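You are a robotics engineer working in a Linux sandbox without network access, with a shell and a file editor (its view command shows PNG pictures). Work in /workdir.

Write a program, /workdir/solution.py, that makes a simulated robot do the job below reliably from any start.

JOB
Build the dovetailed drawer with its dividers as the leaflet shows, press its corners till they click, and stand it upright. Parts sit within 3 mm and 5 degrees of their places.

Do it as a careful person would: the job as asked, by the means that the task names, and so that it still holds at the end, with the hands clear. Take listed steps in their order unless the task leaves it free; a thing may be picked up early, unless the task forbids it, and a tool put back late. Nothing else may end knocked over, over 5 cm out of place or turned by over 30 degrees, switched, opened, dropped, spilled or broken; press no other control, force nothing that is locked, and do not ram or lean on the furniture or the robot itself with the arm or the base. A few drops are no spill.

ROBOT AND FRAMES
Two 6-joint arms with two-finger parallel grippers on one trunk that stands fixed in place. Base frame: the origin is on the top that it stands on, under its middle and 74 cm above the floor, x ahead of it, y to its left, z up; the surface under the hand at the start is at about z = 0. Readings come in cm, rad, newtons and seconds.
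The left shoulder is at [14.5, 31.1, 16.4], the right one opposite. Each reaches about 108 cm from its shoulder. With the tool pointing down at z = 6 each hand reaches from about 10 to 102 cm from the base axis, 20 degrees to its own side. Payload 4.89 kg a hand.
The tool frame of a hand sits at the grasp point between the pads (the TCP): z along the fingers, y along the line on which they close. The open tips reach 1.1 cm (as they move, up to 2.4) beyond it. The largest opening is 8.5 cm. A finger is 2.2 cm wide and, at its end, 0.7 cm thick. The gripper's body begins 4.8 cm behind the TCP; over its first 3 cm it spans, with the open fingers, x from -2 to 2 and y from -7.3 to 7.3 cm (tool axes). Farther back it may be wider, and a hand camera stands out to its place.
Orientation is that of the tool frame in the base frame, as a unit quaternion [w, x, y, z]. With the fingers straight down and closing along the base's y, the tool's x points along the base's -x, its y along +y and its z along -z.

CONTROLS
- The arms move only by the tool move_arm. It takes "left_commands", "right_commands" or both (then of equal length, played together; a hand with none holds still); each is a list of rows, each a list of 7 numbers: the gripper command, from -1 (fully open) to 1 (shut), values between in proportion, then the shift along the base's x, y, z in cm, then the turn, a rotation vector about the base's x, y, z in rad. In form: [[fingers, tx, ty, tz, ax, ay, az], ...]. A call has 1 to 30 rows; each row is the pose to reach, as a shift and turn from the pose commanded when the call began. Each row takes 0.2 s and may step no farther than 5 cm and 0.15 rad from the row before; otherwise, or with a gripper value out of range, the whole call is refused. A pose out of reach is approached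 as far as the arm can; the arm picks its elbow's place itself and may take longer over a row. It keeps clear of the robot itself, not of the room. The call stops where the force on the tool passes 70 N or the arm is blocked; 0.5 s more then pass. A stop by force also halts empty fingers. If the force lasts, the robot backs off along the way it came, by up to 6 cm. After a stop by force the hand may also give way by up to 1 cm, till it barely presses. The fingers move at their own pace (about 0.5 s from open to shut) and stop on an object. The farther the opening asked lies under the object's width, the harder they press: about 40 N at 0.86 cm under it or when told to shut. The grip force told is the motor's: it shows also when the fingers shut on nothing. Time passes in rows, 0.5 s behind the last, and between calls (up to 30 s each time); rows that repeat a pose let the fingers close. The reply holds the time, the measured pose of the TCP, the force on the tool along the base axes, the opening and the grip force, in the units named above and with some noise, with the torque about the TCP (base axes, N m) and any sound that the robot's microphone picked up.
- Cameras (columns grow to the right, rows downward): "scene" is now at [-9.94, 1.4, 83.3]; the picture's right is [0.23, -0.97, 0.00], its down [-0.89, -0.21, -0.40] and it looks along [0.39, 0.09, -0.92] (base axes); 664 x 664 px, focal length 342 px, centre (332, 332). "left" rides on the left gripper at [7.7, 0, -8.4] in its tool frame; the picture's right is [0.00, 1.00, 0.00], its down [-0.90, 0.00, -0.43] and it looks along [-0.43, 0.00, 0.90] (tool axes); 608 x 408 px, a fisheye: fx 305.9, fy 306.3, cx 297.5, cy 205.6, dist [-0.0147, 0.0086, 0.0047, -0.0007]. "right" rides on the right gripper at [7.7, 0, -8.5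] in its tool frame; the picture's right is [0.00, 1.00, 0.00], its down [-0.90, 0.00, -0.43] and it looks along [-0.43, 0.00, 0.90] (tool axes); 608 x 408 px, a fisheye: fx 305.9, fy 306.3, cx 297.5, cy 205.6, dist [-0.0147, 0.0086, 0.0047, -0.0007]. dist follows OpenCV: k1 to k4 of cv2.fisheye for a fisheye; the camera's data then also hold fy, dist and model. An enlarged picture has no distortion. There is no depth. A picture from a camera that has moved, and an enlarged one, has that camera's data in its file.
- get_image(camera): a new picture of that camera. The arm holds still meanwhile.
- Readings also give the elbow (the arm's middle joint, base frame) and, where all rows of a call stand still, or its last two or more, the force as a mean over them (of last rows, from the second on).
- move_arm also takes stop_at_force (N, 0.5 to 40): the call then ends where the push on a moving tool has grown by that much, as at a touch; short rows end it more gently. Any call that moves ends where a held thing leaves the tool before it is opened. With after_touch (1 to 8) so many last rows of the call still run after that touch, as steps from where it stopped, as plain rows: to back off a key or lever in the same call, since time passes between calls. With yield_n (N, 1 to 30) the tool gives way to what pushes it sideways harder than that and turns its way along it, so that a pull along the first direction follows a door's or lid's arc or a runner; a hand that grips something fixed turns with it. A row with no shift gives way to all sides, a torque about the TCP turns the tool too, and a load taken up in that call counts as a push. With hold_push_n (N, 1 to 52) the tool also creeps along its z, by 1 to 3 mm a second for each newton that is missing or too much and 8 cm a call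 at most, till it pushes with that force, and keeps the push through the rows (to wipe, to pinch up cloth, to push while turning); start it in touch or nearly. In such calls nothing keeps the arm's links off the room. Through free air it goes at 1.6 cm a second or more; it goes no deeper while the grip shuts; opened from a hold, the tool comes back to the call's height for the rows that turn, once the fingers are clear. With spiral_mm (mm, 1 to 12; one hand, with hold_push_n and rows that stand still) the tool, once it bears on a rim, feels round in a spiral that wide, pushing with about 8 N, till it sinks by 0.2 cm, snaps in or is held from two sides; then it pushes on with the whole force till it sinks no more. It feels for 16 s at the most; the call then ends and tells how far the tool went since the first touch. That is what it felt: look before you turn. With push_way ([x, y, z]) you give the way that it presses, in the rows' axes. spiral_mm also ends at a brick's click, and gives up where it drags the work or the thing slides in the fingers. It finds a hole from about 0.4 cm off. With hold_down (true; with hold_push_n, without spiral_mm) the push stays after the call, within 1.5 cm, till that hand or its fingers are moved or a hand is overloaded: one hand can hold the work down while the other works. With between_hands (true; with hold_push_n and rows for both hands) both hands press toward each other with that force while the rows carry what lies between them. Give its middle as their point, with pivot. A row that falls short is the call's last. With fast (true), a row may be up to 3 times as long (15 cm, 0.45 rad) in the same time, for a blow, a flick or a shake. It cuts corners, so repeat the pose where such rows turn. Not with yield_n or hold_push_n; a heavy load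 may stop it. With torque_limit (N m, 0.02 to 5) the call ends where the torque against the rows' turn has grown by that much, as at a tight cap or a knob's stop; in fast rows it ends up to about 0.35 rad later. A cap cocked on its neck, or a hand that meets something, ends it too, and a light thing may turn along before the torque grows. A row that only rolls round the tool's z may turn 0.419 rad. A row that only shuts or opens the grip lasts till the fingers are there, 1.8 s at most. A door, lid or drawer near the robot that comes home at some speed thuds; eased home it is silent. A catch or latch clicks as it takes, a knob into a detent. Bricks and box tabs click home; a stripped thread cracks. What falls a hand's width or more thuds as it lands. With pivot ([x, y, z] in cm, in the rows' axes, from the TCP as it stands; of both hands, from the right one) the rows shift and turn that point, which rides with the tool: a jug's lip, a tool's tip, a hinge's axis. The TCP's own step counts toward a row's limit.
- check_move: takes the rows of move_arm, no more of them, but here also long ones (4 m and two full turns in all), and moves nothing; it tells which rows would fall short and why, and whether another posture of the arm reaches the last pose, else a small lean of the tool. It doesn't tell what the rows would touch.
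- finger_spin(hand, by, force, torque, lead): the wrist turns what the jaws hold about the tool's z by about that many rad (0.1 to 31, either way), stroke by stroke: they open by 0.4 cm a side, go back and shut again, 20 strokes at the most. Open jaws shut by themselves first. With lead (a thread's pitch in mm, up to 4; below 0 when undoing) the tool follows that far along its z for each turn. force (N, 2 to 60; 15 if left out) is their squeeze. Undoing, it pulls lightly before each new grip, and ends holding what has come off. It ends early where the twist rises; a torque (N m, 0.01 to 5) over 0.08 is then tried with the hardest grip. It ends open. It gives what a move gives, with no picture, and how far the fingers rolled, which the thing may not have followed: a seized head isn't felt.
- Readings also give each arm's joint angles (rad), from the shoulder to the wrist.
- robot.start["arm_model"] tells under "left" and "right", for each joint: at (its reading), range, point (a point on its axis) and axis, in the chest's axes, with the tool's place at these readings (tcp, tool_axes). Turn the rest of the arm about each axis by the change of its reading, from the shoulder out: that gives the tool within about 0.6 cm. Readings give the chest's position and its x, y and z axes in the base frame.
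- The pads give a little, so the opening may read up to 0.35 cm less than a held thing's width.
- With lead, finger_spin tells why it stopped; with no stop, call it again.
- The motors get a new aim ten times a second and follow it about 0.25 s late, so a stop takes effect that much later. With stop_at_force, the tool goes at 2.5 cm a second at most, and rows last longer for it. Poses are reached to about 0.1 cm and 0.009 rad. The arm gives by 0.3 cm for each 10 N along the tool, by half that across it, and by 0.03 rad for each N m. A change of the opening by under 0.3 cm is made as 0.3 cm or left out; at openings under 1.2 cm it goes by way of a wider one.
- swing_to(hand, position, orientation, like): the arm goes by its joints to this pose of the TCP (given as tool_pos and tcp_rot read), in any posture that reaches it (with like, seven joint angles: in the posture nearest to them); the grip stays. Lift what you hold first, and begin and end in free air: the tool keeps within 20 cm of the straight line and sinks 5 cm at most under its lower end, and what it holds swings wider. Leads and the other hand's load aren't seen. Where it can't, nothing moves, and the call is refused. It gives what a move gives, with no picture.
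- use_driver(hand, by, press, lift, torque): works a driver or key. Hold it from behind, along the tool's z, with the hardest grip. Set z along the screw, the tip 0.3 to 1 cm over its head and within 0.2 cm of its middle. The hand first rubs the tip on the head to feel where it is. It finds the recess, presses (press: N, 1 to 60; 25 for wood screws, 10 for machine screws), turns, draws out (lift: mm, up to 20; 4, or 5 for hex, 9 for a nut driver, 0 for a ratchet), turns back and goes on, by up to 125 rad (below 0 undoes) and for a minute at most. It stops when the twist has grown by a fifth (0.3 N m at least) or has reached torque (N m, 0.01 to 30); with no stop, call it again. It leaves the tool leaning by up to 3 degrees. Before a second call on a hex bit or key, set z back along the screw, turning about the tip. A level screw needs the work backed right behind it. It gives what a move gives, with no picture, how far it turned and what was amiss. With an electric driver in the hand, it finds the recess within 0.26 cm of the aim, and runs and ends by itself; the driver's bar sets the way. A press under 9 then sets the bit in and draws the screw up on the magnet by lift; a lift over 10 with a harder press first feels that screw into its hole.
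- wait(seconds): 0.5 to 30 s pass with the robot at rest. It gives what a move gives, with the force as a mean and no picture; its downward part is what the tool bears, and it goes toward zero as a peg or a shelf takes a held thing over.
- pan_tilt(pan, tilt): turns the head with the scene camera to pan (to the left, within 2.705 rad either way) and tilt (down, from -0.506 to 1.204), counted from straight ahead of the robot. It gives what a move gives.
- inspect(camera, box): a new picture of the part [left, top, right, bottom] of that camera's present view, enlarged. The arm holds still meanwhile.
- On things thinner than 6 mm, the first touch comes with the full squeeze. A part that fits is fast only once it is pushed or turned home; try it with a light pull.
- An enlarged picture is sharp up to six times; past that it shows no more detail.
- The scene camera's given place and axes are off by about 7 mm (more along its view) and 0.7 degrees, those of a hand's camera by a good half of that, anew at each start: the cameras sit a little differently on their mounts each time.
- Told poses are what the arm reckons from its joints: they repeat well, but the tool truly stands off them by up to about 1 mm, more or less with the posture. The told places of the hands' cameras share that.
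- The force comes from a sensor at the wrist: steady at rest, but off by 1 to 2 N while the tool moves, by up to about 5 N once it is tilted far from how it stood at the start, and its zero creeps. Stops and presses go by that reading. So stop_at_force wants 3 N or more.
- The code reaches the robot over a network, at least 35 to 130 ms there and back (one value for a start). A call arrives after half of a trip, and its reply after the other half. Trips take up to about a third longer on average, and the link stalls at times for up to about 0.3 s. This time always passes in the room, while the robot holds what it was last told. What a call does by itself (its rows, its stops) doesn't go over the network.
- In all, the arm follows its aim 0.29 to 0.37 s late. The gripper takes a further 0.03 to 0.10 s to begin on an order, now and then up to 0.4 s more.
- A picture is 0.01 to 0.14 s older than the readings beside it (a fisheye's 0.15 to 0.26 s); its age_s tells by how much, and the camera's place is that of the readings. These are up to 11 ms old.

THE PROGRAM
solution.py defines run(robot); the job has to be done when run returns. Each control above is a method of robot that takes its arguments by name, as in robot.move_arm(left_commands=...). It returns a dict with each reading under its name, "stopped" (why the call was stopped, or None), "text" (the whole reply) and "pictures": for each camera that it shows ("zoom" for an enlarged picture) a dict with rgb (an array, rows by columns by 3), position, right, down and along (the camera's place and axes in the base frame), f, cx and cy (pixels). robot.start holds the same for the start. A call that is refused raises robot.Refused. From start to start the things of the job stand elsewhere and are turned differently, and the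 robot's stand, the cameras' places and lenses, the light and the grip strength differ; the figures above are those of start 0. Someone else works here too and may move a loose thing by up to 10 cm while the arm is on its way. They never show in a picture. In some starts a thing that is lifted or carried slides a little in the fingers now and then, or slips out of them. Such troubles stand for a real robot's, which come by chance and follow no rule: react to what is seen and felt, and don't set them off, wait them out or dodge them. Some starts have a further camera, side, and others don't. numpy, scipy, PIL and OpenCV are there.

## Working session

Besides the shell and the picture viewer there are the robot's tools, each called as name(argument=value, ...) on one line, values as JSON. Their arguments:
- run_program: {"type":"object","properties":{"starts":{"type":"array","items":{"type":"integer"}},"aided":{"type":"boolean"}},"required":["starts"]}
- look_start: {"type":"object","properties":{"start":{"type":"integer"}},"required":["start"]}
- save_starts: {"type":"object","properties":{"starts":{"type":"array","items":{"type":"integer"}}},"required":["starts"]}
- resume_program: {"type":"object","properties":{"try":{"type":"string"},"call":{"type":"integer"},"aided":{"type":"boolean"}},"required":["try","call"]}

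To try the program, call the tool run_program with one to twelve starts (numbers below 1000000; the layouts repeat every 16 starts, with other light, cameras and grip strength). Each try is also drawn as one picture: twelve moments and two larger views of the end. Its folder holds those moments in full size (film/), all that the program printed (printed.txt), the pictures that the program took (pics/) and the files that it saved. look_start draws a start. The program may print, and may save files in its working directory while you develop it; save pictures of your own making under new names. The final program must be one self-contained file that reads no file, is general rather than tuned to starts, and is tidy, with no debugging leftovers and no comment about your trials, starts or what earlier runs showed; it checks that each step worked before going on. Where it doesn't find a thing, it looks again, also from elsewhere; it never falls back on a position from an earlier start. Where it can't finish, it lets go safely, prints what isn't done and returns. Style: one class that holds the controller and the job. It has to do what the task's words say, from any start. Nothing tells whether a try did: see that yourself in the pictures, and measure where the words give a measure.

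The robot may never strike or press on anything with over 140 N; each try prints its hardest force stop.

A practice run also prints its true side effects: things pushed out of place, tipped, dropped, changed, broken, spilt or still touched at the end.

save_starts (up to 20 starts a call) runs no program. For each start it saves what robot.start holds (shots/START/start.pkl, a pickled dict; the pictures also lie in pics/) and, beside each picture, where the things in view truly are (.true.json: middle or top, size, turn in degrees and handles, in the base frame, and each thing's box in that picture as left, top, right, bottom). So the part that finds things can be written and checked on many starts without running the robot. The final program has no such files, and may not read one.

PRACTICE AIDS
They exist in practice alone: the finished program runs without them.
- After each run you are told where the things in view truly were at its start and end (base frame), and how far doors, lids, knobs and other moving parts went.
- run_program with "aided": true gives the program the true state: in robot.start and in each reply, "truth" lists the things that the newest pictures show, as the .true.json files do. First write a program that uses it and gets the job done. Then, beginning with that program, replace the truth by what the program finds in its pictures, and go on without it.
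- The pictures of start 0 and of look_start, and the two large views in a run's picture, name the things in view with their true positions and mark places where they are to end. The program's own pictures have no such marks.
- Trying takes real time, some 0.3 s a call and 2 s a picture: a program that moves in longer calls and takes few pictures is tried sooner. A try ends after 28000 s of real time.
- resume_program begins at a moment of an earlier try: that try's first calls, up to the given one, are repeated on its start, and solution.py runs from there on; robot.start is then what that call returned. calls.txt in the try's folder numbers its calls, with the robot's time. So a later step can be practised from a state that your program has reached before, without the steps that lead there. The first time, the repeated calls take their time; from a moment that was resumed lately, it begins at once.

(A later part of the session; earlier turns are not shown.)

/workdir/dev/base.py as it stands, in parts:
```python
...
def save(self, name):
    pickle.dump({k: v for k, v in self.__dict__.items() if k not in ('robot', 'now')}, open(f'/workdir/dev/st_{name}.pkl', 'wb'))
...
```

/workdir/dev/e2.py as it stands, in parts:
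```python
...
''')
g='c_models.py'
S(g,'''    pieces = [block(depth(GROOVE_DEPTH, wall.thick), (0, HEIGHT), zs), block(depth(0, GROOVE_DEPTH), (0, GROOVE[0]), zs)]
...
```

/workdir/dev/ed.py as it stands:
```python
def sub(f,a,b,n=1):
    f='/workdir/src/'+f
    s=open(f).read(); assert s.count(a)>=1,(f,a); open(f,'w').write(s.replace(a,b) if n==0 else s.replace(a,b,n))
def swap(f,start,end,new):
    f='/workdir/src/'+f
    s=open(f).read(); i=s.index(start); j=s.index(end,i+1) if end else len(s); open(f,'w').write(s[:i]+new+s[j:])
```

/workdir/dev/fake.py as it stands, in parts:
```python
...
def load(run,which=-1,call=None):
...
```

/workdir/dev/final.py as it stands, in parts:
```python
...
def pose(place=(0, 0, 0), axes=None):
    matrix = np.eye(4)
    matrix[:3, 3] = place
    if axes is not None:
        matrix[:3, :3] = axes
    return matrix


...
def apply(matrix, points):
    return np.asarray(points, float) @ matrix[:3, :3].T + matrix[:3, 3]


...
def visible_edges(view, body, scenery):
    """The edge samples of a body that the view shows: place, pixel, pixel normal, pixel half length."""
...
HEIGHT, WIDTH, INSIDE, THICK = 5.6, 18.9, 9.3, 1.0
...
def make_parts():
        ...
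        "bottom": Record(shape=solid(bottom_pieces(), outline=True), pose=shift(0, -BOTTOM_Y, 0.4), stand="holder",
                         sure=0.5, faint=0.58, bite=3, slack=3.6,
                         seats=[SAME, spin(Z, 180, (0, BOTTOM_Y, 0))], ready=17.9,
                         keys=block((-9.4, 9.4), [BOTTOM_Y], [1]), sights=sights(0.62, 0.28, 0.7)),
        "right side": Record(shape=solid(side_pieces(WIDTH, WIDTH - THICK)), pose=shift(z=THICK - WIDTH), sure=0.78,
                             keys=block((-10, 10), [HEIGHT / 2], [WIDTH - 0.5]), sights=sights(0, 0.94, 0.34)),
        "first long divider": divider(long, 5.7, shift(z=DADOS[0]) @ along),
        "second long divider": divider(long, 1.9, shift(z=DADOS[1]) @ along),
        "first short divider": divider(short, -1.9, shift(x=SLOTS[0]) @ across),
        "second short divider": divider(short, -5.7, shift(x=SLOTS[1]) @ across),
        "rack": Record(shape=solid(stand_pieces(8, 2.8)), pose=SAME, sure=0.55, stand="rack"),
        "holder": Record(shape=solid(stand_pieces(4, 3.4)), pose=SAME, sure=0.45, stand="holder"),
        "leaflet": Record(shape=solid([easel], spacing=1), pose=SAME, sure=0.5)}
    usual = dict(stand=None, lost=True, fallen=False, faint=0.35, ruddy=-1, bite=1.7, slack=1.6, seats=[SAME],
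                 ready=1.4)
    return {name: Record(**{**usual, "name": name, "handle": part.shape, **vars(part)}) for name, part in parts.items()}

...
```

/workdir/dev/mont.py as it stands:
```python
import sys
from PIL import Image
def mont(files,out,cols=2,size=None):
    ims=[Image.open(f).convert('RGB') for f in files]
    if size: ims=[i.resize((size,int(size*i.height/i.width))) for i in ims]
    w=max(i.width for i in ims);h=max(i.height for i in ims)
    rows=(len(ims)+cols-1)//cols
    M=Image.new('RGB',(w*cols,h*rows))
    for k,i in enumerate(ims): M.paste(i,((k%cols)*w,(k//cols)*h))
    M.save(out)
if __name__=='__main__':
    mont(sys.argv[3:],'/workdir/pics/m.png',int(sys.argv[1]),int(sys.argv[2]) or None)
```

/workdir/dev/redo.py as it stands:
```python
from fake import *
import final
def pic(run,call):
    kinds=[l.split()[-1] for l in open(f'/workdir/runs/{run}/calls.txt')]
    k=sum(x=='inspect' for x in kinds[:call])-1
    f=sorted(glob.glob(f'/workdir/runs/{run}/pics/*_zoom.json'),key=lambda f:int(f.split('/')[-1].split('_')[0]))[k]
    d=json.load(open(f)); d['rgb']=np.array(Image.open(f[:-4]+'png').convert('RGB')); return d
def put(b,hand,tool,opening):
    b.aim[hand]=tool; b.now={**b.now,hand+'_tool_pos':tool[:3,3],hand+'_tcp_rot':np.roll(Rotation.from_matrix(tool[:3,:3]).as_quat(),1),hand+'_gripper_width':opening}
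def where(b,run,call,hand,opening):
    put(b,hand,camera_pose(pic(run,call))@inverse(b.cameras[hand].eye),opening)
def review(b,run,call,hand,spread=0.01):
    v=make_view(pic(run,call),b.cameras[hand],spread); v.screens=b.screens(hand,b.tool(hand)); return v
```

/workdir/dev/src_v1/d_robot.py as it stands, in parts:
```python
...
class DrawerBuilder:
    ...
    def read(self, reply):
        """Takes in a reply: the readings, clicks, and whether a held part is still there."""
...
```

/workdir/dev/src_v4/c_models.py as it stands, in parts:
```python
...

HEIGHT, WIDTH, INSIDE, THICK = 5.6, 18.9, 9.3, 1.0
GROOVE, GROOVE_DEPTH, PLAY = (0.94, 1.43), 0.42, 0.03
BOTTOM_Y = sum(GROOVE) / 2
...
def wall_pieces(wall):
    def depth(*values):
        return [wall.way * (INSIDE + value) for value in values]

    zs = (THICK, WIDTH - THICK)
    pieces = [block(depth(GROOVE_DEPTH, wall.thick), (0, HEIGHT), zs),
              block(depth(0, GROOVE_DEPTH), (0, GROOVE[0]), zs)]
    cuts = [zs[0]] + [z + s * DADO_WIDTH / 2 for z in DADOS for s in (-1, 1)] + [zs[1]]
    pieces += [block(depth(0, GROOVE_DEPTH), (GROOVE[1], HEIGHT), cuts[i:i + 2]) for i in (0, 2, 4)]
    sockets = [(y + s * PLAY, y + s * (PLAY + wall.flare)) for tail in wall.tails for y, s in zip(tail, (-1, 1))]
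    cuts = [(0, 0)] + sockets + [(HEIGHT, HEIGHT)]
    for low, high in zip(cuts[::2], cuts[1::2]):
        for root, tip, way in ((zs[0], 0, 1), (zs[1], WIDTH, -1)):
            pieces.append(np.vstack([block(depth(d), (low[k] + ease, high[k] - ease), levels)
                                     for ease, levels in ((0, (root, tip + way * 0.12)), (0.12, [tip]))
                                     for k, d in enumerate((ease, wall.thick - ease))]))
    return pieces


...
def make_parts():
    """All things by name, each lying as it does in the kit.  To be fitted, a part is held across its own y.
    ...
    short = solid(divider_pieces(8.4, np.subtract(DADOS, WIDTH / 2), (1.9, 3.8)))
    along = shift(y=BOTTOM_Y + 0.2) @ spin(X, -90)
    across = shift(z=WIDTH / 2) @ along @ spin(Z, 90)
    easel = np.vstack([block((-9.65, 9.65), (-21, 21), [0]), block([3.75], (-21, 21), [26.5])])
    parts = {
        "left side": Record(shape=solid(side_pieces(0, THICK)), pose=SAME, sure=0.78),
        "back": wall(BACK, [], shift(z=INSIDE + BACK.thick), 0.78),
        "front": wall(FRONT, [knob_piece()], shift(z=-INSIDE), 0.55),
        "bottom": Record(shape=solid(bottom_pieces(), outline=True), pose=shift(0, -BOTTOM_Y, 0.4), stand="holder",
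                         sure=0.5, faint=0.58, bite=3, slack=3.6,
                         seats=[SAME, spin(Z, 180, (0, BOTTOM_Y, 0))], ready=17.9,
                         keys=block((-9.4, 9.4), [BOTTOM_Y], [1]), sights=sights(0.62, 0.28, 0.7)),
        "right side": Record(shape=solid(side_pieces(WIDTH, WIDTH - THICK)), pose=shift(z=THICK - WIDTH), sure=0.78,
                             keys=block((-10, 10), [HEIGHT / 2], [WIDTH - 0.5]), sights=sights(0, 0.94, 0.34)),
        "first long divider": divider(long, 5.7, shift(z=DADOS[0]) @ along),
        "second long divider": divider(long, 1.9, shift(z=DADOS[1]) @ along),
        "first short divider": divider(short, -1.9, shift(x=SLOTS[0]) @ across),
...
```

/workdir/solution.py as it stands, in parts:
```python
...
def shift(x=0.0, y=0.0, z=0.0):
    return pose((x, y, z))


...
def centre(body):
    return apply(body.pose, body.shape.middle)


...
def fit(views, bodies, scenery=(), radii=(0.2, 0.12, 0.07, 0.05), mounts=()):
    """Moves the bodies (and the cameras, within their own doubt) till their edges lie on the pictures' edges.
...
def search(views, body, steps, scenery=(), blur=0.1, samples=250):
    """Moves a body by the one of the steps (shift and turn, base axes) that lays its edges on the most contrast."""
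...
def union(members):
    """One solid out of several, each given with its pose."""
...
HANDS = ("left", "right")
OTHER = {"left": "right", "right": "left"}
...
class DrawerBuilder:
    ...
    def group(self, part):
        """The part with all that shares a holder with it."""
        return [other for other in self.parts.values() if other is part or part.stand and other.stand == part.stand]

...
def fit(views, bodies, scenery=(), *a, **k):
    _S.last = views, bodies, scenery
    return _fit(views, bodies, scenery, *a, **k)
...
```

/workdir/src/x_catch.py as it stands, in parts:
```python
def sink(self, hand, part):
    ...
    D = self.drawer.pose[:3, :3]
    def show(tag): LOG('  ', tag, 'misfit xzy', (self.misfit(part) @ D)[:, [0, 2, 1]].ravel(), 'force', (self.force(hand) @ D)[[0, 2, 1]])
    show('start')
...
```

```bash
cd /workdir; for s in 113 106; do grep "misfit xzy\|STEP fit_in.*short\|sunk\|TROUBLE\|look.*short\|pressed" runs/055_start$s/log.txt | sed -n '/STEP fit_in first short/,$p' | sed 's/ c[0-9]*\]/]/; s/misfit xzy//; s/short divider//' | cut -c1-130; done; ls runs/055_start113/*caught*
```

```text
[381 t927] STEP fit_in first  rss 291
[396 t975] look first  close False share 0.51/0.38 misfit [-0.12  0.08  9.3  -0.16  0.09  9.5 ]
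[403 t986] look first  close True share 0.56/0.45 misfit [-0.09  0.06  4.92 -0.15  0.07  4.66]
[410 t996] look first  close True share 0.55/0.43 misfit [ 0.03 -0.05  4.58 -0.01 -0.04  4.58]
[412 t1003]    start  [-0.02 -0.02  4.58  0.01 -0.02  4.58] force [ 1.32  0.19 -0.85]
[413 t1006]    stop  [-0.02 -0.03  3.55  0.01 -0.03  3.55] force [ 0.97  0.35 -0.4 ]
[415 t1007]    x 0  [-0.02 -0.04  3.52  0.01 -0.04  3.53] force [ 0.78 -0.04  1.79]
[416 t1008]    x 1  [-0.03 -0.05  3.54  0.   -0.05  3.52] force [ 0.84 -0.29  1.92]
[417 t1010]    x 2  [-0.02 -0.05  3.55  0.04 -0.05  3.49] force [-1.39 -1.58  2.81]
[418 t1011]    x 3  [ 0.01 -0.04  3.56  0.02 -0.04  3.5 ] force [-1.21 -1.32  2.74]
[419 t1012]    x 4  [ 0.06 -0.04  3.53  0.08 -0.04  3.5 ] force [-3.54 -0.91  3.26]
[420 t1014]    x 5  [ 0.1  -0.04  3.53  0.12 -0.04  3.5 ] force [-4.15 -0.96  3.45]
[421 t1015]    x 3  [ 0.09 -0.05  3.52  0.11 -0.05  3.51] force [-1.84  0.65  3.2 ]
[422 t1016]    x 1  [ 0.08 -0.06  3.52  0.11 -0.06  3.5 ] force [0.4  0.1  2.58]
[423 t1018]    x -1  [-0.06 -0.03  3.53 -0.03 -0.03  3.51] force [ 1.57 -0.04 -0.16]
[424 t1019]    x -2  [-0.04 -0.03  3.53 -0.04 -0.03  3.53] force [ 1.42  0.32 -0.96]
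[425 t1020]    x -3  [-0.14  0.01  3.5  -0.14  0.01  3.5 ] force [ 1.86  0.2  -0.91]
[426 t1022]    x -4  [-0.25 -0.06  3.53 -0.25 -0.06  3.53] force [ 2.49  0.49 -0.49]
[427 t1023]    x -5  [-0.25 -0.06  3.53 -0.25 -0.06  3.53] force [ 2.71  0.44 -0.45]
[430 t1033] sunk [-0.27  0.03 -0.08 -0.27  0.03 -0.08] force [ 1.5 -0.5 -0.1]
[432 t1036] pressed (8, 3) force [ 2.36 -1.15  9.58] clicks 3 z 6.46 [-0.28  0.05 -0.08 -0.24  0.04 -0.1 ]
[435 t1038] look first  close False share 0.52/0.51 misfit [-0.22  0.03 -0.37 -0.21  0.02 -0.35]
[435 t1038] TROUBLE the first  does not sit in its place < fit_in < attempt < persist < build < run < <module> < _run_code
[445 t1077] look first  close False share 0.57/0.55 misfit [-0.02 -0.19  9.7  -0.06 -0.19  9.91]
[453 t1092] look first  close True share 0.74/0.56 misfit [-0.16  0.08  4.63 -0.08  0.07  4.53]
[458 t1109]    start  [ 0.05 -0.05  4.54  0.1  -0.05  4.67] force [-0.01  0.65 -1.52]
[459 t1114]    stop  [ 0.04 -0.08  1.66  0.08 -0.08  1.76] force [-0.11  0.62 -0.6 ]
[461 t1116]    x 0  [ 0.03 -0.08  1.66  0.07 -0.08  1.73] force [-0.28  0.73  1.03]
[462 t1117]    x 1  [ 0.03 -0.08  1.66  0.07 -0.08  1.73] force [-0.18  0.72  1.03]
[463 t1118]    x 2  [ 0.15 -0.06  1.69  0.2  -0.06  1.74] force [-0.48  0.61  1.64]
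[464 t1120]    x 3  [ 0.15 -0.06  1.69  0.2  -0.06  1.74] force [0.14 0.69 1.64]
[465 t1121]    x 4  [ 0.21 -0.04  1.67  0.31 -0.04  1.74] force [-1.38  0.38  1.81]
[466 t1122]    x 5  [ 0.27 -0.05  1.67  0.32 -0.05  1.74] force [-0.79  0.24  1.61]
[467 t1124]    x 3  [ 0.23 -0.03  1.68  0.27 -0.03  1.73] force [0.88 0.52 1.31]
[468 t1125]    x 1  [ 0.15 -0.05  1.68  0.19 -0.05  1.73] force [1.24 0.65 1.22]
[469 t1126]    x -1  [-0.05 -0.07  1.56 -0.01 -0.07  1.63] force [-0.17  0.62 -0.66]
[472 t1134] sunk [-0.07  0.03 -0.21 -0.03  0.02 -0.18] force [ 0.  -1.  -0.2]
[474 t1137] pressed (8, 3) force [-1.3  -3.06 10.32] clicks 3 z 6.47 [-0.04  0.11 -0.23  0.    0.11 -0.16]
[477 t1139] look first  close False share 0.54/0.55 misfit [ 0.08  0.1  -0.2   0.01  0.11 -0.26]
[480 t1148] STEP fit_in second  rss 309
[495 t1192] look second  close False share 0.55/0.40 misfit [-0.01  0.02  9.5   0.05  0.01  9.32]
[501 t1203] look second  close True share 0.51/0.45 misfit [ 0.15 -0.08  4.54  0.05 -0.06  4.61]
[506 t1219]    start  [ 0.06 -0.06  4.56  0.03 -0.06  4.58] force [ 1.48  0.07 -1.02]
[507 t1221]    stop  [ 0.03 -0.07  3.35  0.   -0.07  3.37] force [ 1.59  0.47 -1.2 ]
[509 t1223]    x 0  [ 0.01 -0.06  3.24 -0.02 -0.06  3.26] force [ 1.69  0.16 -1.04]
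[512 t1233] sunk [ 0.06  0.02 -0.11  0.04  0.03 -0.15] force [ 1.6 -0.4 -0.2]
[515 t1238] pressed (8, 3) force [ 0.13 -1.05 10.02] clicks 3 z 6.27 [ 0.05  0.01 -0.18  0.02  0.01 -0.2 ]
[518 t1240] look second  close False share 0.43/0.41 misfit [-0.06  0.05 -0.14 -0.01  0.04 -0.21]
[308 t732] STEP fit_in first  rss 270
[324 t776] look first  close False share 0.66/0.62 misfit [ 0.19  0.01  9.61  0.16 -0.    9.6 ]
[333 t793] look first  close True share 0.74/0.68 misfit [-0.02  0.08  4.7   0.09  0.14  4.59]
[334 t799]    start  [ 0.02 -0.02  4.59  0.03 -0.02  4.62] force [ 1.01 -0.29  1.44]
[335 t805]    stop  [ 0.02 -0.    1.13  0.03 -0.    1.16] force [ 0.82 -0.08  1.67]
[336 t808] sunk [ 0.03  0.04 -0.06  0.01  0.03 -0.07] force [0.5 0.8 3.6]
[338 t811] pressed (8, 3) force [-0.83 -0.66 12.24] clicks 3 z 6.08 [ 0.04  0.05 -0.08  0.05  0.06 -0.09]
[341 t813] look first  close False share 0.53/0.67 misfit [ 0.05  0.1  -0.01 -0.04  0.05 -0.11]
[344 t822] STEP fit_in second  rss 299
[357 t859] look second  close False share 0.59/0.63 misfit [ 0.01 -0.23  9.62 -0.08 -0.29  9.51]
[364 t871] look second  close True share 0.62/0.62 misfit [-0.02  0.04  4.55  0.05  0.08  4.72]
[367 t882]    start  [ 0.04 -0.03  4.63 -0.03 -0.03  4.67] force [0.75 0.17 2.27]
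[368 t888]    stop  [0.08 0.01 1.15 0.02 0.01 1.19] force [ 0.48 -0.43  1.64]
[369 t892] sunk [ 0.06  0.04 -0.09 -0.    0.01 -0.05] force [1.5 1.1 1.9]
[371 t895] pressed (8, 3) force [ 0.18 -0.97 10.43] clicks 3 z 5.99 [ 0.07  0.05 -0.1   0.04  0.04 -0.06]
[374 t897] look second  close False share 0.51/0.66 misfit [-0.01 -0.   -0.11  0.09  0.06 -0.  ]
runs/055_start113/d0414_caught_0.jpg
runs/055_start113/d0460_caught_0.jpg
runs/055_start113/d0508_caught_0.jpg
```

```bash
cd /workdir; python3 dev/mont.py 3 500 runs/055_start113/d0396_look_*.jpg runs/055_start113/d0410_look_*.jpg
```

```text
(no output)
```

View /workdir/pics/m.png

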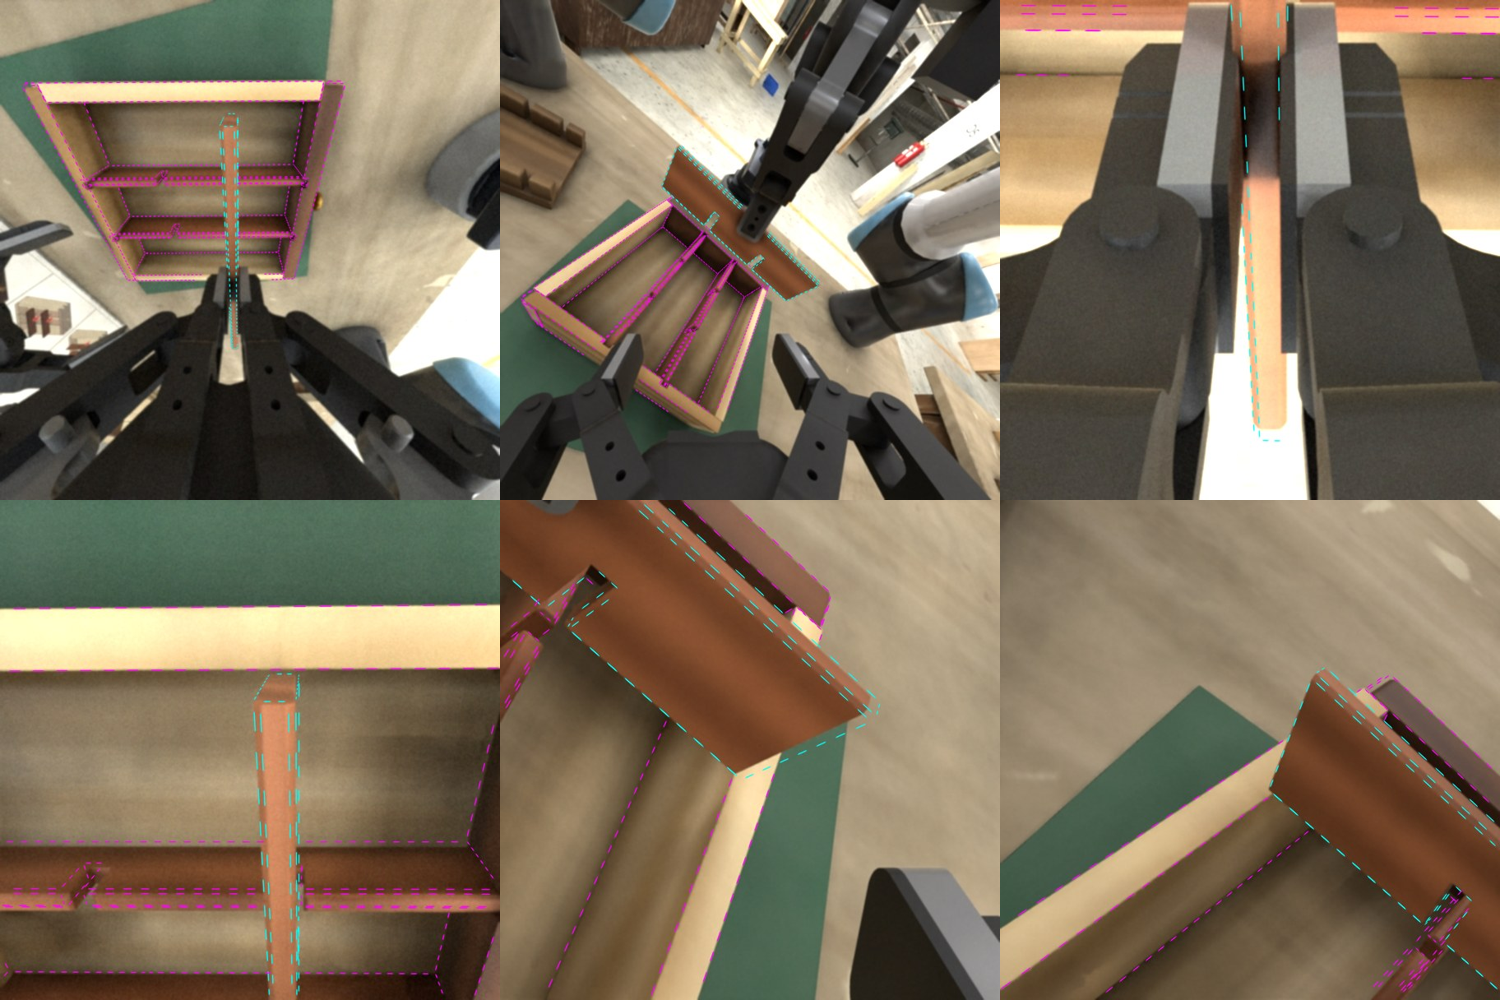

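```bash
cd /workdir; grep -h "calibrate .* share" runs/055_start113/log.txt runs/052*/log.txt | cut -c1-140; grep "look.*close\|spot.*drawer\|locate drawer" runs/055_start113/log.txt | sed 's/ c[0-9]*\]/]/' | cut -c1-130 | sed -n '1,22p'
```

```text
[79 t233 c92] calibrate right share 0.85 mount [ 0.33  0.49  0.04 -0.25 -0.12  0.28] side [30.24 -2.86  0.7 ] x150.2 y-119.8 up[ 0. -0.  1.]
[91 t270 c93] calibrate left share 0.89 mount [-0.35 -0.04 -0.57  0.04 -0.03  0.15] side [30.21 -2.92  0.7 ] x150.3 y-119.7 up[ 0. -0.  1.]
[29 t96 c34] calibrate right share 0.88 mount [ 0.17 -0.02  0.46 -0.26 -0.1  -0.12] side [31.38 17.22  0.7 ] x-4.2 y85.8 up[-0.  0.  1.]
[42 t138 c36] calibrate left share 0.88 mount [ 0.29  0.14  0.61  0.21 -0.06  0.27] side [31.32 17.19  0.7 ] x-4.1 y85.9 up[ 0. -0.  1.]
[35 t114 c36] calibrate right share 0.88 mount [-0.09  0.11 -0.46 -0.11  0.04 -0.02] side [31.44 -8.25  0.7 ] x-158.5 y-68.5 up[0. 0. 1.]
[49 t158 c37] calibrate left share 0.84 mount [-0.14  0.07  0.03 -0.25  0.28 -0.21] side [31.42 -8.16  0.7 ] x-158.5 y-68.5 up[0. 0. 1.]
[27 t91 c34] calibrate right share 0.87 mount [-0.11 -0.3   0.51 -0.01 -0.01 -0.1 ] side [31.78  4.75  0.7 ] x179.9 y-90.1 up[-0.  0.  1.]
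[41 t134 c36] calibrate left share 0.83 mount [-0.04  0.06  0.76  0.24  0.15 -0.07] side [31.77  4.75  0.7 ] x179.8 y-90.2 up[-0.  0.  1.]
[28 t93 c33] calibrate right share 0.90 mount [-0.26  0.31  0.27  0.35  0.46  0.19] side [31.67  3.24  0.7 ] x-4.1 y85.9 up[0. 0. 1.]
[41 t134 c35] calibrate left share 0.85 mount [-0.13  0.02 -0.74 -0.01  0.02 -0.3 ] side [31.63  3.34  0.7 ] x-4.0 y86.0 up[-0.  0.  1.]
[29 t100 c35] calibrate right share 0.86 mount [-0.06 -0.1   0.42  0.22 -0.02  0.26] side [ 46.22 -16.24   0.5 ] x-142.1 y-52.1 up[0. 0. 1.]
[43 t145 c36] calibrate left share 0.88 mount [-0.11  0.48  0.56 -0.25 -0.04  0.04] side [ 46.28 -16.24   0.5 ] x-142.1 y-52.1 up[ 0. -0.  1
[28 t89 c32] calibrate right share 0.84 mount [ 0.14 -0.08 -0.79  0.08 -0.09 -0.35] side [27.1  -8.14  0.7 ] x-54.2 y35.8 up[-0.  0.  1.]
[41 t128 c34] calibrate left share 0.85 mount [-0.21  0.01  0.49  0.08 -0.15  0.39] side [27.09 -8.18  0.7 ] x-54.2 y35.8 up[0. 0. 1.]
[28 t90 c32] calibrate right share 0.85 mount [ 0.2   0.14 -0.04  0.15 -0.57  0.2 ] side [34.8  12.93  0.7 ] x161.5 y-108.5 up[-0.  0.  1.]
[41 t128 c34] calibrate left share 0.91 mount [-0.1  -0.15  0.3  -0.21 -0.19 -0.04] side [34.8  13.03  0.7 ] x161.5 y-108.5 up[0. 0. 1.]
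[27 t91 c33] calibrate right share 0.85 mount [ 0.06  0.35 -0.26 -0.13 -0.17 -0.08] side [34.89 -4.28  0.7 ] x-19.5 y70.5 up[ 0. -0.  1.]
[39 t128 c34] calibrate left share 0.85 mount [-0.38 -0.27 -0.5   0.01 -0.1  -0.5 ] side [35.01 -4.28  0.7 ] x-19.4 y70.6 up[-0. -0.  1.]
[30 t95 c35] calibrate right share 0.88 mount [-0.37  0.62  0.03 -0.18  0.12  0.3 ] side [31.96  9.34  0.7 ] x156.4 y-113.6 up[ 0. -0.  1.]
[43 t134 c37] calibrate left share 0.90 mount [ 0.4  -0.41 -0.01  0.38 -0.    0.38] side [32.    9.28  0.7 ] x156.4 y-113.6 up[0. 0. 1.]
[31 t102 c41] calibrate right share 0.89 mount [-0.08 -0.16  0.09 -0.18 -0.1  -0.04] side [30.31 -2.92  0.7 ] x150.2 y-119.8 up[0. 0. 1.]
[43 t138 c42] calibrate left share 0.86 mount [-0.03  0.29  0.02  0.04  0.46 -0.08] side [30.14 -3.06  0.7 ] x150.3 y-119.7 up[-0.  0.  1.]
[28 t88 c33] calibrate right share 0.83 mount [-0.61 -0.35 -0.44  0.15 -0.24  0.77] side [19.16 12.42  0.7 ] x145.1 y-124.9 up[-0. -0.  1.]
[40 t126 c35] calibrate left share 0.88 mount [ 0.15  0.11 -0.04 -0.18 -0.09  0.08] side [19.13 12.54  0.7 ] x145.1 y-124.9 up[-0. -0.  1.]
[29 t98 c33] calibrate right share 0.91 mount [-0.12 -0.5  -0.81  0.02  0.24 -0.37] side [32.91 -4.41  0.7 ] x-129.1 y-39.1 up[-0.  0.  1.]
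[42 t135 c34] calibrate left share 0.89 mount [-0.4   0.19  0.45 -0.2  -0.05  0.1 ] side [32.96 -4.49  0.7 ] x-129.2 y-39.2 up[-0.  0.  1.]
[121 t337] look back close False share 0.70/0.94 misfit [ 0.43 -0.14  6.34  0.43 -0.13  6.34]
[130 t352] look back close True share 0.80/0.90 misfit [-0.04 -0.02  1.34 -0.02 -0.01  1.34]
[163 t436] look front close False share 0.71/0.90 misfit [-0.21 -0.02  5.96 -0.06 -0.05  5.96]
[169 t444] look front close True share 0.86/0.94 misfit [ 0.01 -0.    1.38 -0.03  0.04  1.38]
[192 t502] look bottom close False share 0.77/0.77 misfit [ 0.26 -0.15 22.76  0.28 -0.07 22.84]
[198 t509] look bottom close True share 0.91/0.78 misfit [ 0.01  0.   17.89  0.03  0.1  17.84]
[211 t546] look bottom close False share 0.88/0.71 misfit [ 0.03  0.03 -0.05  0.04  0.06 -0.02]
[248 t637] look right side close False share 0.75/0.41 misfit [-0.07 -0.01  6.46 -0.08 -0.02  6.5 ]
[253 t642] look right side close True share 0.93/0.50 misfit [0.05 0.13 1.33 0.03 0.04 1.35]
[261 t656] look right side close False share 0.83/0.55 misfit [-0.02 -0.05  0.24 -0.02 -0.09  0.26]
[268 t672] spot left drawer [31.89 10.01  9.73] x-9.8 y80.2 up[0. 0. 1.] share 0.84 seen 264
[280 t694] spot left drawer [31.85 10.    9.78] x-9.9 y80.1 up[-0.  0.  1.] share 0.83 seen 146
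[295 t734] spot right drawer [31.91 10.05  9.83] x-9.2 y80.8 up[0.   0.01 1.  ] share 0.62 seen 555
[311 t768] locate drawer views 1 [29.88 -1.79  3.09] x-9.2 y-127.0 up[ 0.    1.   -0.01] merit 0.62 ok True
[324 t799] look first long divider close False share 0.49/0.66 misfit [-0.02  0.15  9.66 -0.03  0.08  9.66]
[333 t815] look first long divider close True share 0.80/0.73 misfit [-0.01  0.01  4.53 -0.02 -0.05  4.5 ]
[345 t842] look first long divider close False share 0.46/0.70 misfit [ 0.05 -0.   -0.1   0.05  0.03 -0.  ]
[360 t882] look second long divider close False share 0.54/0.62 misfit [ 0.07  0.06  9.93  0.06 -0.02  9.69]
[369 t899] look second long divider close True share 0.57/0.66 misfit [-0.05 -0.15  4.34 -0.05 -0.14  4.58]
[378 t918] look second long divider close False share 0.34/0.58 misfit [ 0.03  0.16 -0.48  0.03  0.07  0.22]
[396 t975] look first short divider close False share 0.51/0.38 misfit [-0.12  0.08  9.3  -0.16  0.09  9.5 ]
[403 t986] look first short divider close True share 0.56/0.45 misfit [-0.09  0.06  4.92 -0.15  0.07  4.66]
```

View /workdir/runs/055_start113/d0396_look_first_short_divider_0.jpg

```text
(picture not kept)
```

```bash
cd /workdir/dev; cat > t28.py <<'EOF'
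from fake import *
import final,sys
sys.modules['solution']=final
for run in sys.argv[1:]:
    out=[]
    for f in sorted(glob.glob(f'/workdir/runs/{run}/state_*.pkl'))[4:]:
        s,_=pickle.load(open(f,'rb')); d=s['drawer']
        up=abs(d.pose[2,:3]).argmax()
        z=d.pose[2,3]-0.2 if up==2 else apply(d.pose,(0,0,WIDTH/2))[2]-0.2
        out.append(f"{z:.2f}/{np.degrees(np.arccos(abs(d.pose[2,up]))):.1f}")
    print(run[-6:],*out)
EOF
python3 t28.py 055_start113 055_start106 052_start9{2,3,4,5,6,7,8,9} 052_start10{0,1,2,3}
```

```text
art113 0.02/0.1 0.01/0.2 0.05/0.1 0.04/0.2 0.13/0.1 0.09/0.4 0.14/0.3 0.16/0.2 0.06/0.1 0.04/0.2 0.04/0.2
art106 0.01/0.1 -0.02/0.1 0.04/0.1 0.03/0.1 0.08/0.1 0.04/0.2 0.07/0.2 0.07/0.3 0.02/0.2 0.01/0.3 0.06/0.3
tart92 -0.09/0.5 -0.14/0.1 -0.15/0.0 -0.17/0.0 -0.13/0.2 0.03/0.1 -0.12/0.1 -0.14/0.1 -0.16/0.2 -0.17/0.1 0.03/0.1
tart93 0.00/0.2 -0.03/0.0 0.06/0.1 0.03/0.1 0.10/0.1 0.02/0.1 0.06/0.2 0.11/0.2 0.04/0.1 0.03/0.1 0.01/0.1
tart94 0.02/0.2 0.06/0.1 0.04/0.4 0.11/0.2 0.06/0.3 0.12/0.2 0.09/0.2 0.09/0.1 0.06/0.2 0.04/0.2
tart95 0.02/0.0 -0.04/0.2 0.04/0.3 0.02/0.4 0.07/0.1 0.01/0.1 0.04/0.2 0.06/0.3 0.02/0.2 0.01/0.2 0.06/0.2
tart96 0.00/0.1 -0.02/0.2 0.03/0.1 0.01/0.1 0.06/0.1 0.04/0.2 0.02/0.2 0.08/0.2 0.06/0.1 0.01/0.2 0.04/0.2
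tart97 -0.01/0.1 -0.02/0.0 0.09/0.1 0.03/0.3 0.10/0.2 0.02/0.1 0.06/0.2 0.08/0.2 0.07/0.2 0.04/0.0 0.01/0.0
tart98 -0.01/0.1 -0.00/0.3 0.06/0.1 0.04/0.2 0.10/0.2 0.03/0.1 0.06/0.1 0.08/0.2 0.01/0.2 0.01/0.2 0.03/0.2
tart99 -0.01/0.1 -0.01/0.1 0.07/0.0 0.01/0.1 0.05/0.2 0.04/0.2 0.05/0.1 0.10/0.2 0.05/0.2 0.09/0.2 0.04/0.2
art100 0.01/0.1 -0.00/0.1 0.08/0.1 0.06/0.2 0.12/0.2 0.05/0.2 0.05/0.3 0.07/0.1 0.04/0.3 -0.01/0.3 0.07/0.3
art101 -0.01/0.1 -0.04/0.1 0.04/0.2 0.02/0.2 0.08/0.2 0.02/0.1 0.04/0.3 0.08/0.3 0.05/0.3 0.05/0.2 0.03/0.2
art102 0.03/0.1 0.02/0.2 0.06/0.1 0.05/0.1 0.10/0.1 0.07/0.3 0.06/0.3 0.09/0.3 0.03/0.2 0.00/0.2 0.03/0.2
art103 0.01/0.1 0.00/0.0 0.05/0.2 0.04/0.2 0.08/0.1 0.03/0.2 0.07/0.3 0.11/0.3 0.05/0.0 0.03/0.0 0.01/0.0
```

```bash
cd /workdir/dev; python3 - <<'EOF'
from ed import *
sub('c_models.py','HEIGHT, WIDTH, INSIDE, THICK = 5.6, 18.9, 9.3, 1.0','HEIGHT, WIDTH, INSIDE, THICK = 5.6, 19.0, 9.3, 1.0')
sub('c_models.py','    zs = (THICK, WIDTH - THICK)\n','    zs = (THICK + PLAY, WIDTH - THICK - PLAY)\n')
sub('c_models.py','((zs[0], 0, 1), (zs[1], WIDTH, -1))','((zs[0], PLAY, 1), (zs[1], WIDTH - PLAY, -1))')
sub('c_models.py','pose=shift(0, -BOTTOM_Y, 0.4)','pose=shift(0, -BOTTOM_Y, 0.35)')
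EOF
cd ..; python3 build.py; cp dev/solution_054.py solution.py; cd dev; cat > t29.py <<'EOF'
from redo import *
import sys,re
sys.modules['solution']=final
def members(n):
    p=make_parts(); names=['left side','back','front','bottom','right side','first long divider','second long divider'][:n]
    return union([(p[k].shape,p[k].seats[0]) for k in names])
for run in sys.argv[1:]:
    log=open(f'/workdir/runs/{run}/log.txt').read()
    st=int(re.search(r'\[(\d+) [^\n]*STEP fit_in first short',log).group(1))
    m=re.search(r'fetched first short divider by (\w+).*?\[(\d+) [^\n]*look first short divider close False',log,re.S)
    hand,call=m.group(1),int(m.group(2))
    out=[]
    for side,c in ((hand,call-1),(OTHER[hand],call)):
      for new in (0,1):
        b=load(run,call=st); d=b.drawer
        b.now={h+k:v for h in HANDS for k,v in (('_gripper_width',8.5),)}
        where(b,run,call-1,hand,0.6); where(b,run,call,OTHER[hand],8.5)
        if new: d.shape=members(7); d.pose=d.pose@shift(z=-0.05)
        v=review(b,run,c,side)
        d.doubt=[1,1,1,.02,.02,.02]; d.told=d.pose
        fit([v],[d],(),(0.4,0.3,0.2,0.12,0.08))
        out.append(f"{side[0]}{'N' if new else 'o'} z{centre(d)[2]-3.0:+.2f} s{d.share:.2f}")
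    print(run[-6:],*out,sep=' | ')
EOF
python3 t29.py 055_start113 055_start106 052_start9{2,3,4,5,6,7,8,9} 052_start10{0,1,2,3}
```

```text
art113 | ro z-0.05 s0.34 | rN z+0.03 s0.37 | lo z+0.24 s0.53 | lN z+0.17 s0.55
art106 | ro z+0.01 s0.60 | rN z-0.01 s0.61 | lo z+0.10 s0.64 | lN z+0.03 s0.66
tart92 | ro z-0.14 s0.69 | rN z-0.18 s0.67 | lo z+0.01 s0.58 | lN z-0.06 s0.60
tart93 | ro z-0.03 s0.60 | rN z-0.01 s0.65 | lo z+0.08 s0.69 | lN z+0.02 s0.70
tart94 | lo z+0.07 s0.65 | lN z+0.05 s0.65 | ro z+0.14 s0.52 | rN z+0.06 s0.54
tart95 | ro z-0.03 s0.48 | rN z-0.01 s0.54 | lo z+0.12 s0.52 | lN z+0.04 s0.54
tart96 | ro z+0.04 s0.65 | rN z+0.02 s0.62 | lo z+0.07 s0.66 | lN z+0.01 s0.66
tart97 | ro z+0.03 s0.59 | rN z+0.01 s0.60 | lo z+0.12 s0.55 | lN z+0.04 s0.57
tart98 | ro z-0.02 s0.49 | rN z+0.00 s0.50 | lo z+0.10 s0.64 | lN z+0.02 s0.62
tart99 | ro z+0.03 s0.62 | rN z+0.01 s0.62 | lo z+0.13 s0.56 | lN z+0.05 s0.58
art100 | ro z+0.05 s0.61 | rN z+0.01 s0.66 | lo z+0.09 s0.66 | lN z+0.02 s0.67
art101 | ro z+0.03 s0.67 | rN z+0.02 s0.67 | lo z+0.13 s0.67 | lN z+0.05 s0.68
art102 | ro z-0.01 s0.65 | rN z-0.01 s0.65 | lo z+0.04 s0.61 | lN z-0.02 s0.61
art103 | ro z+0.01 s0.65 | rN z+0.01 s0.62 | lo z+0.12 s0.69 | lN z+0.06 s0.70
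```

```bash
cd /workdir/dev; cat > t30.py <<'EOF'
exec(open('t29.py').read().split('for run in')[0])
run,st,call,hand='055_start113',381,396,'right'
b=load(run,call=st); d=b.drawer
b.now={h+k:v for h in HANDS for k,v in (('_gripper_width',8.5),)}
where(b,run,call-1,hand,0.6); where(b,run,call,OTHER[hand],8.5)
d.shape=members(7); d.pose=d.pose@shift(z=-0.05)
v=review(b,run,call-1,hand); print(v.f,v.centre,v.grain,b.cameras[hand].lens['f'],b.cameras[hand].lens['dist'])
d.doubt=[1,1,1,.02,.02,.02]; d.told=d.pose
fit([v],[d],(),(0.4,0.3,0.2,0.12,0.08)); print(centre(d),d.share,d.pose[2,:3])
K=3
im=cv2.resize(np.uint8(np.clip(pic(run,call-1)['rgb']*1.3,0,255)),None,fx=K,fy=K,interpolation=cv2.INTER_CUBIC)
e=visible_edges(v,d,[d])
for p in e.pixels: cv2.circle(im,tuple(((p+0.5)*K-0.5).round().astype(int).tolist()),1,(0,255,255),-1)
Image.fromarray(im[250:1080,50:1320]).save('/workdir/pics/m.png')
EOF
python3 t30.py
```

```text
238.0 [289.1 306.5] 2.7211056 305.9 [-0.01  0.01  0.   -0.  ]
[29.93 -1.97  3.03] 0.37173634070949707 [ 0.01  1.   -0.01]
```

View /workdir/pics/m.png

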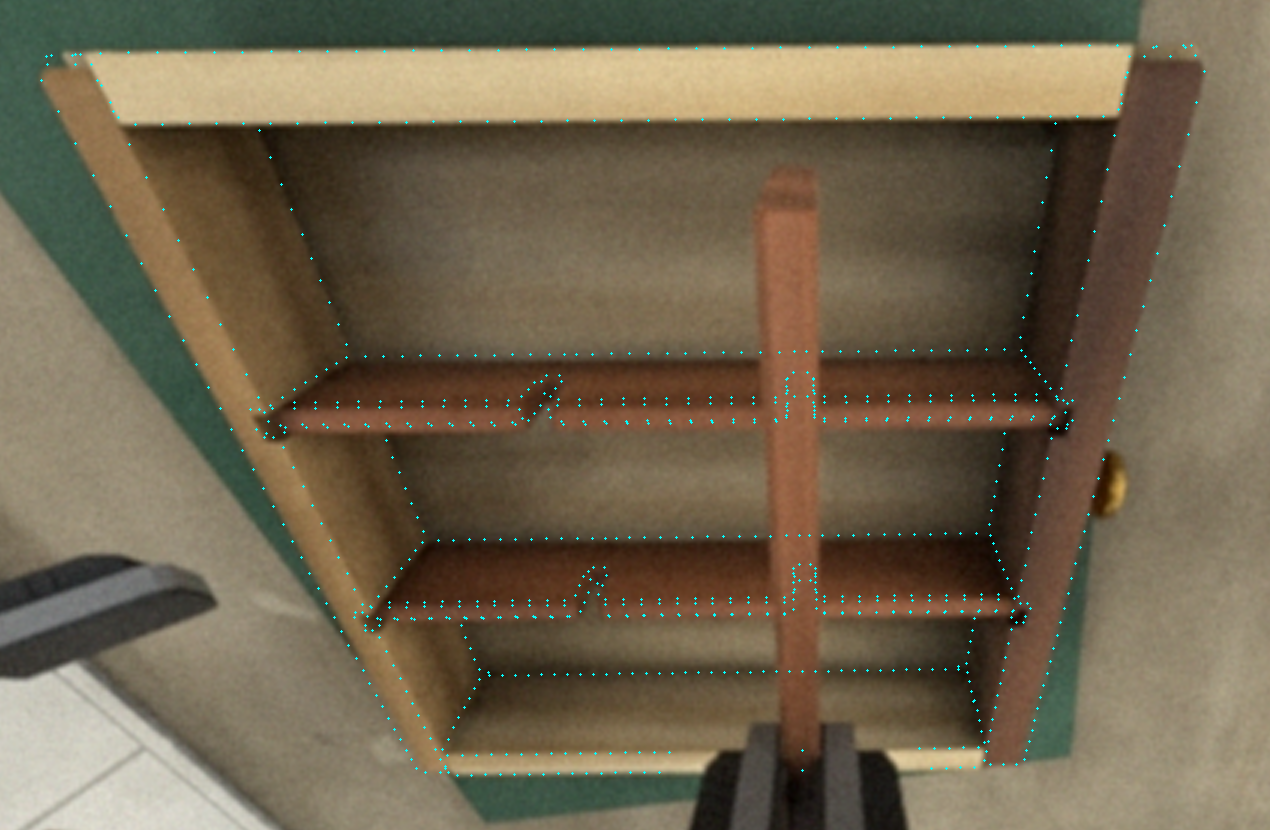

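```bash
cd /workdir; md5sum solution.py dev/solution_054.py dev/final.py; wc -l src/*.py solution.py; ls runs | tail -30
```

```text
399668d83aec9a57d153914d8bf77a55  solution.py
399668d83aec9a57d153914d8bf77a55  dev/solution_054.py
d985bd8a05d0cb4a0ba76aea7a53997d  dev/final.py
   614 src/a_geo.py
   187 src/b_arm.py
   127 src/c_models.py
   191 src/d_robot.py
   292 src/e_seeing.py
   298 src/f_handling.py
   259 src/g_job.py
    43 src/x_bottom.py
    22 src/x_catch.py
   135 src/x_debug.py
    40 src/x_drops.py
    40 src/x_probe.py
    19 src/x_short.py
  1978 solution.py
  4245 total
051_start75
051_start76
051_start78
052_start100
052_start101
052_start102
052_start103
052_start92
052_start93
052_start94
052_start95
052_start96
052_start97
052_start98
052_start99
053_start100
054_start104
054_start105
054_start106
054_start107
054_start108
054_start109
054_start110
054_start111
054_start112
054_start113
054_start114
054_start115
055_start106
055_start113
```

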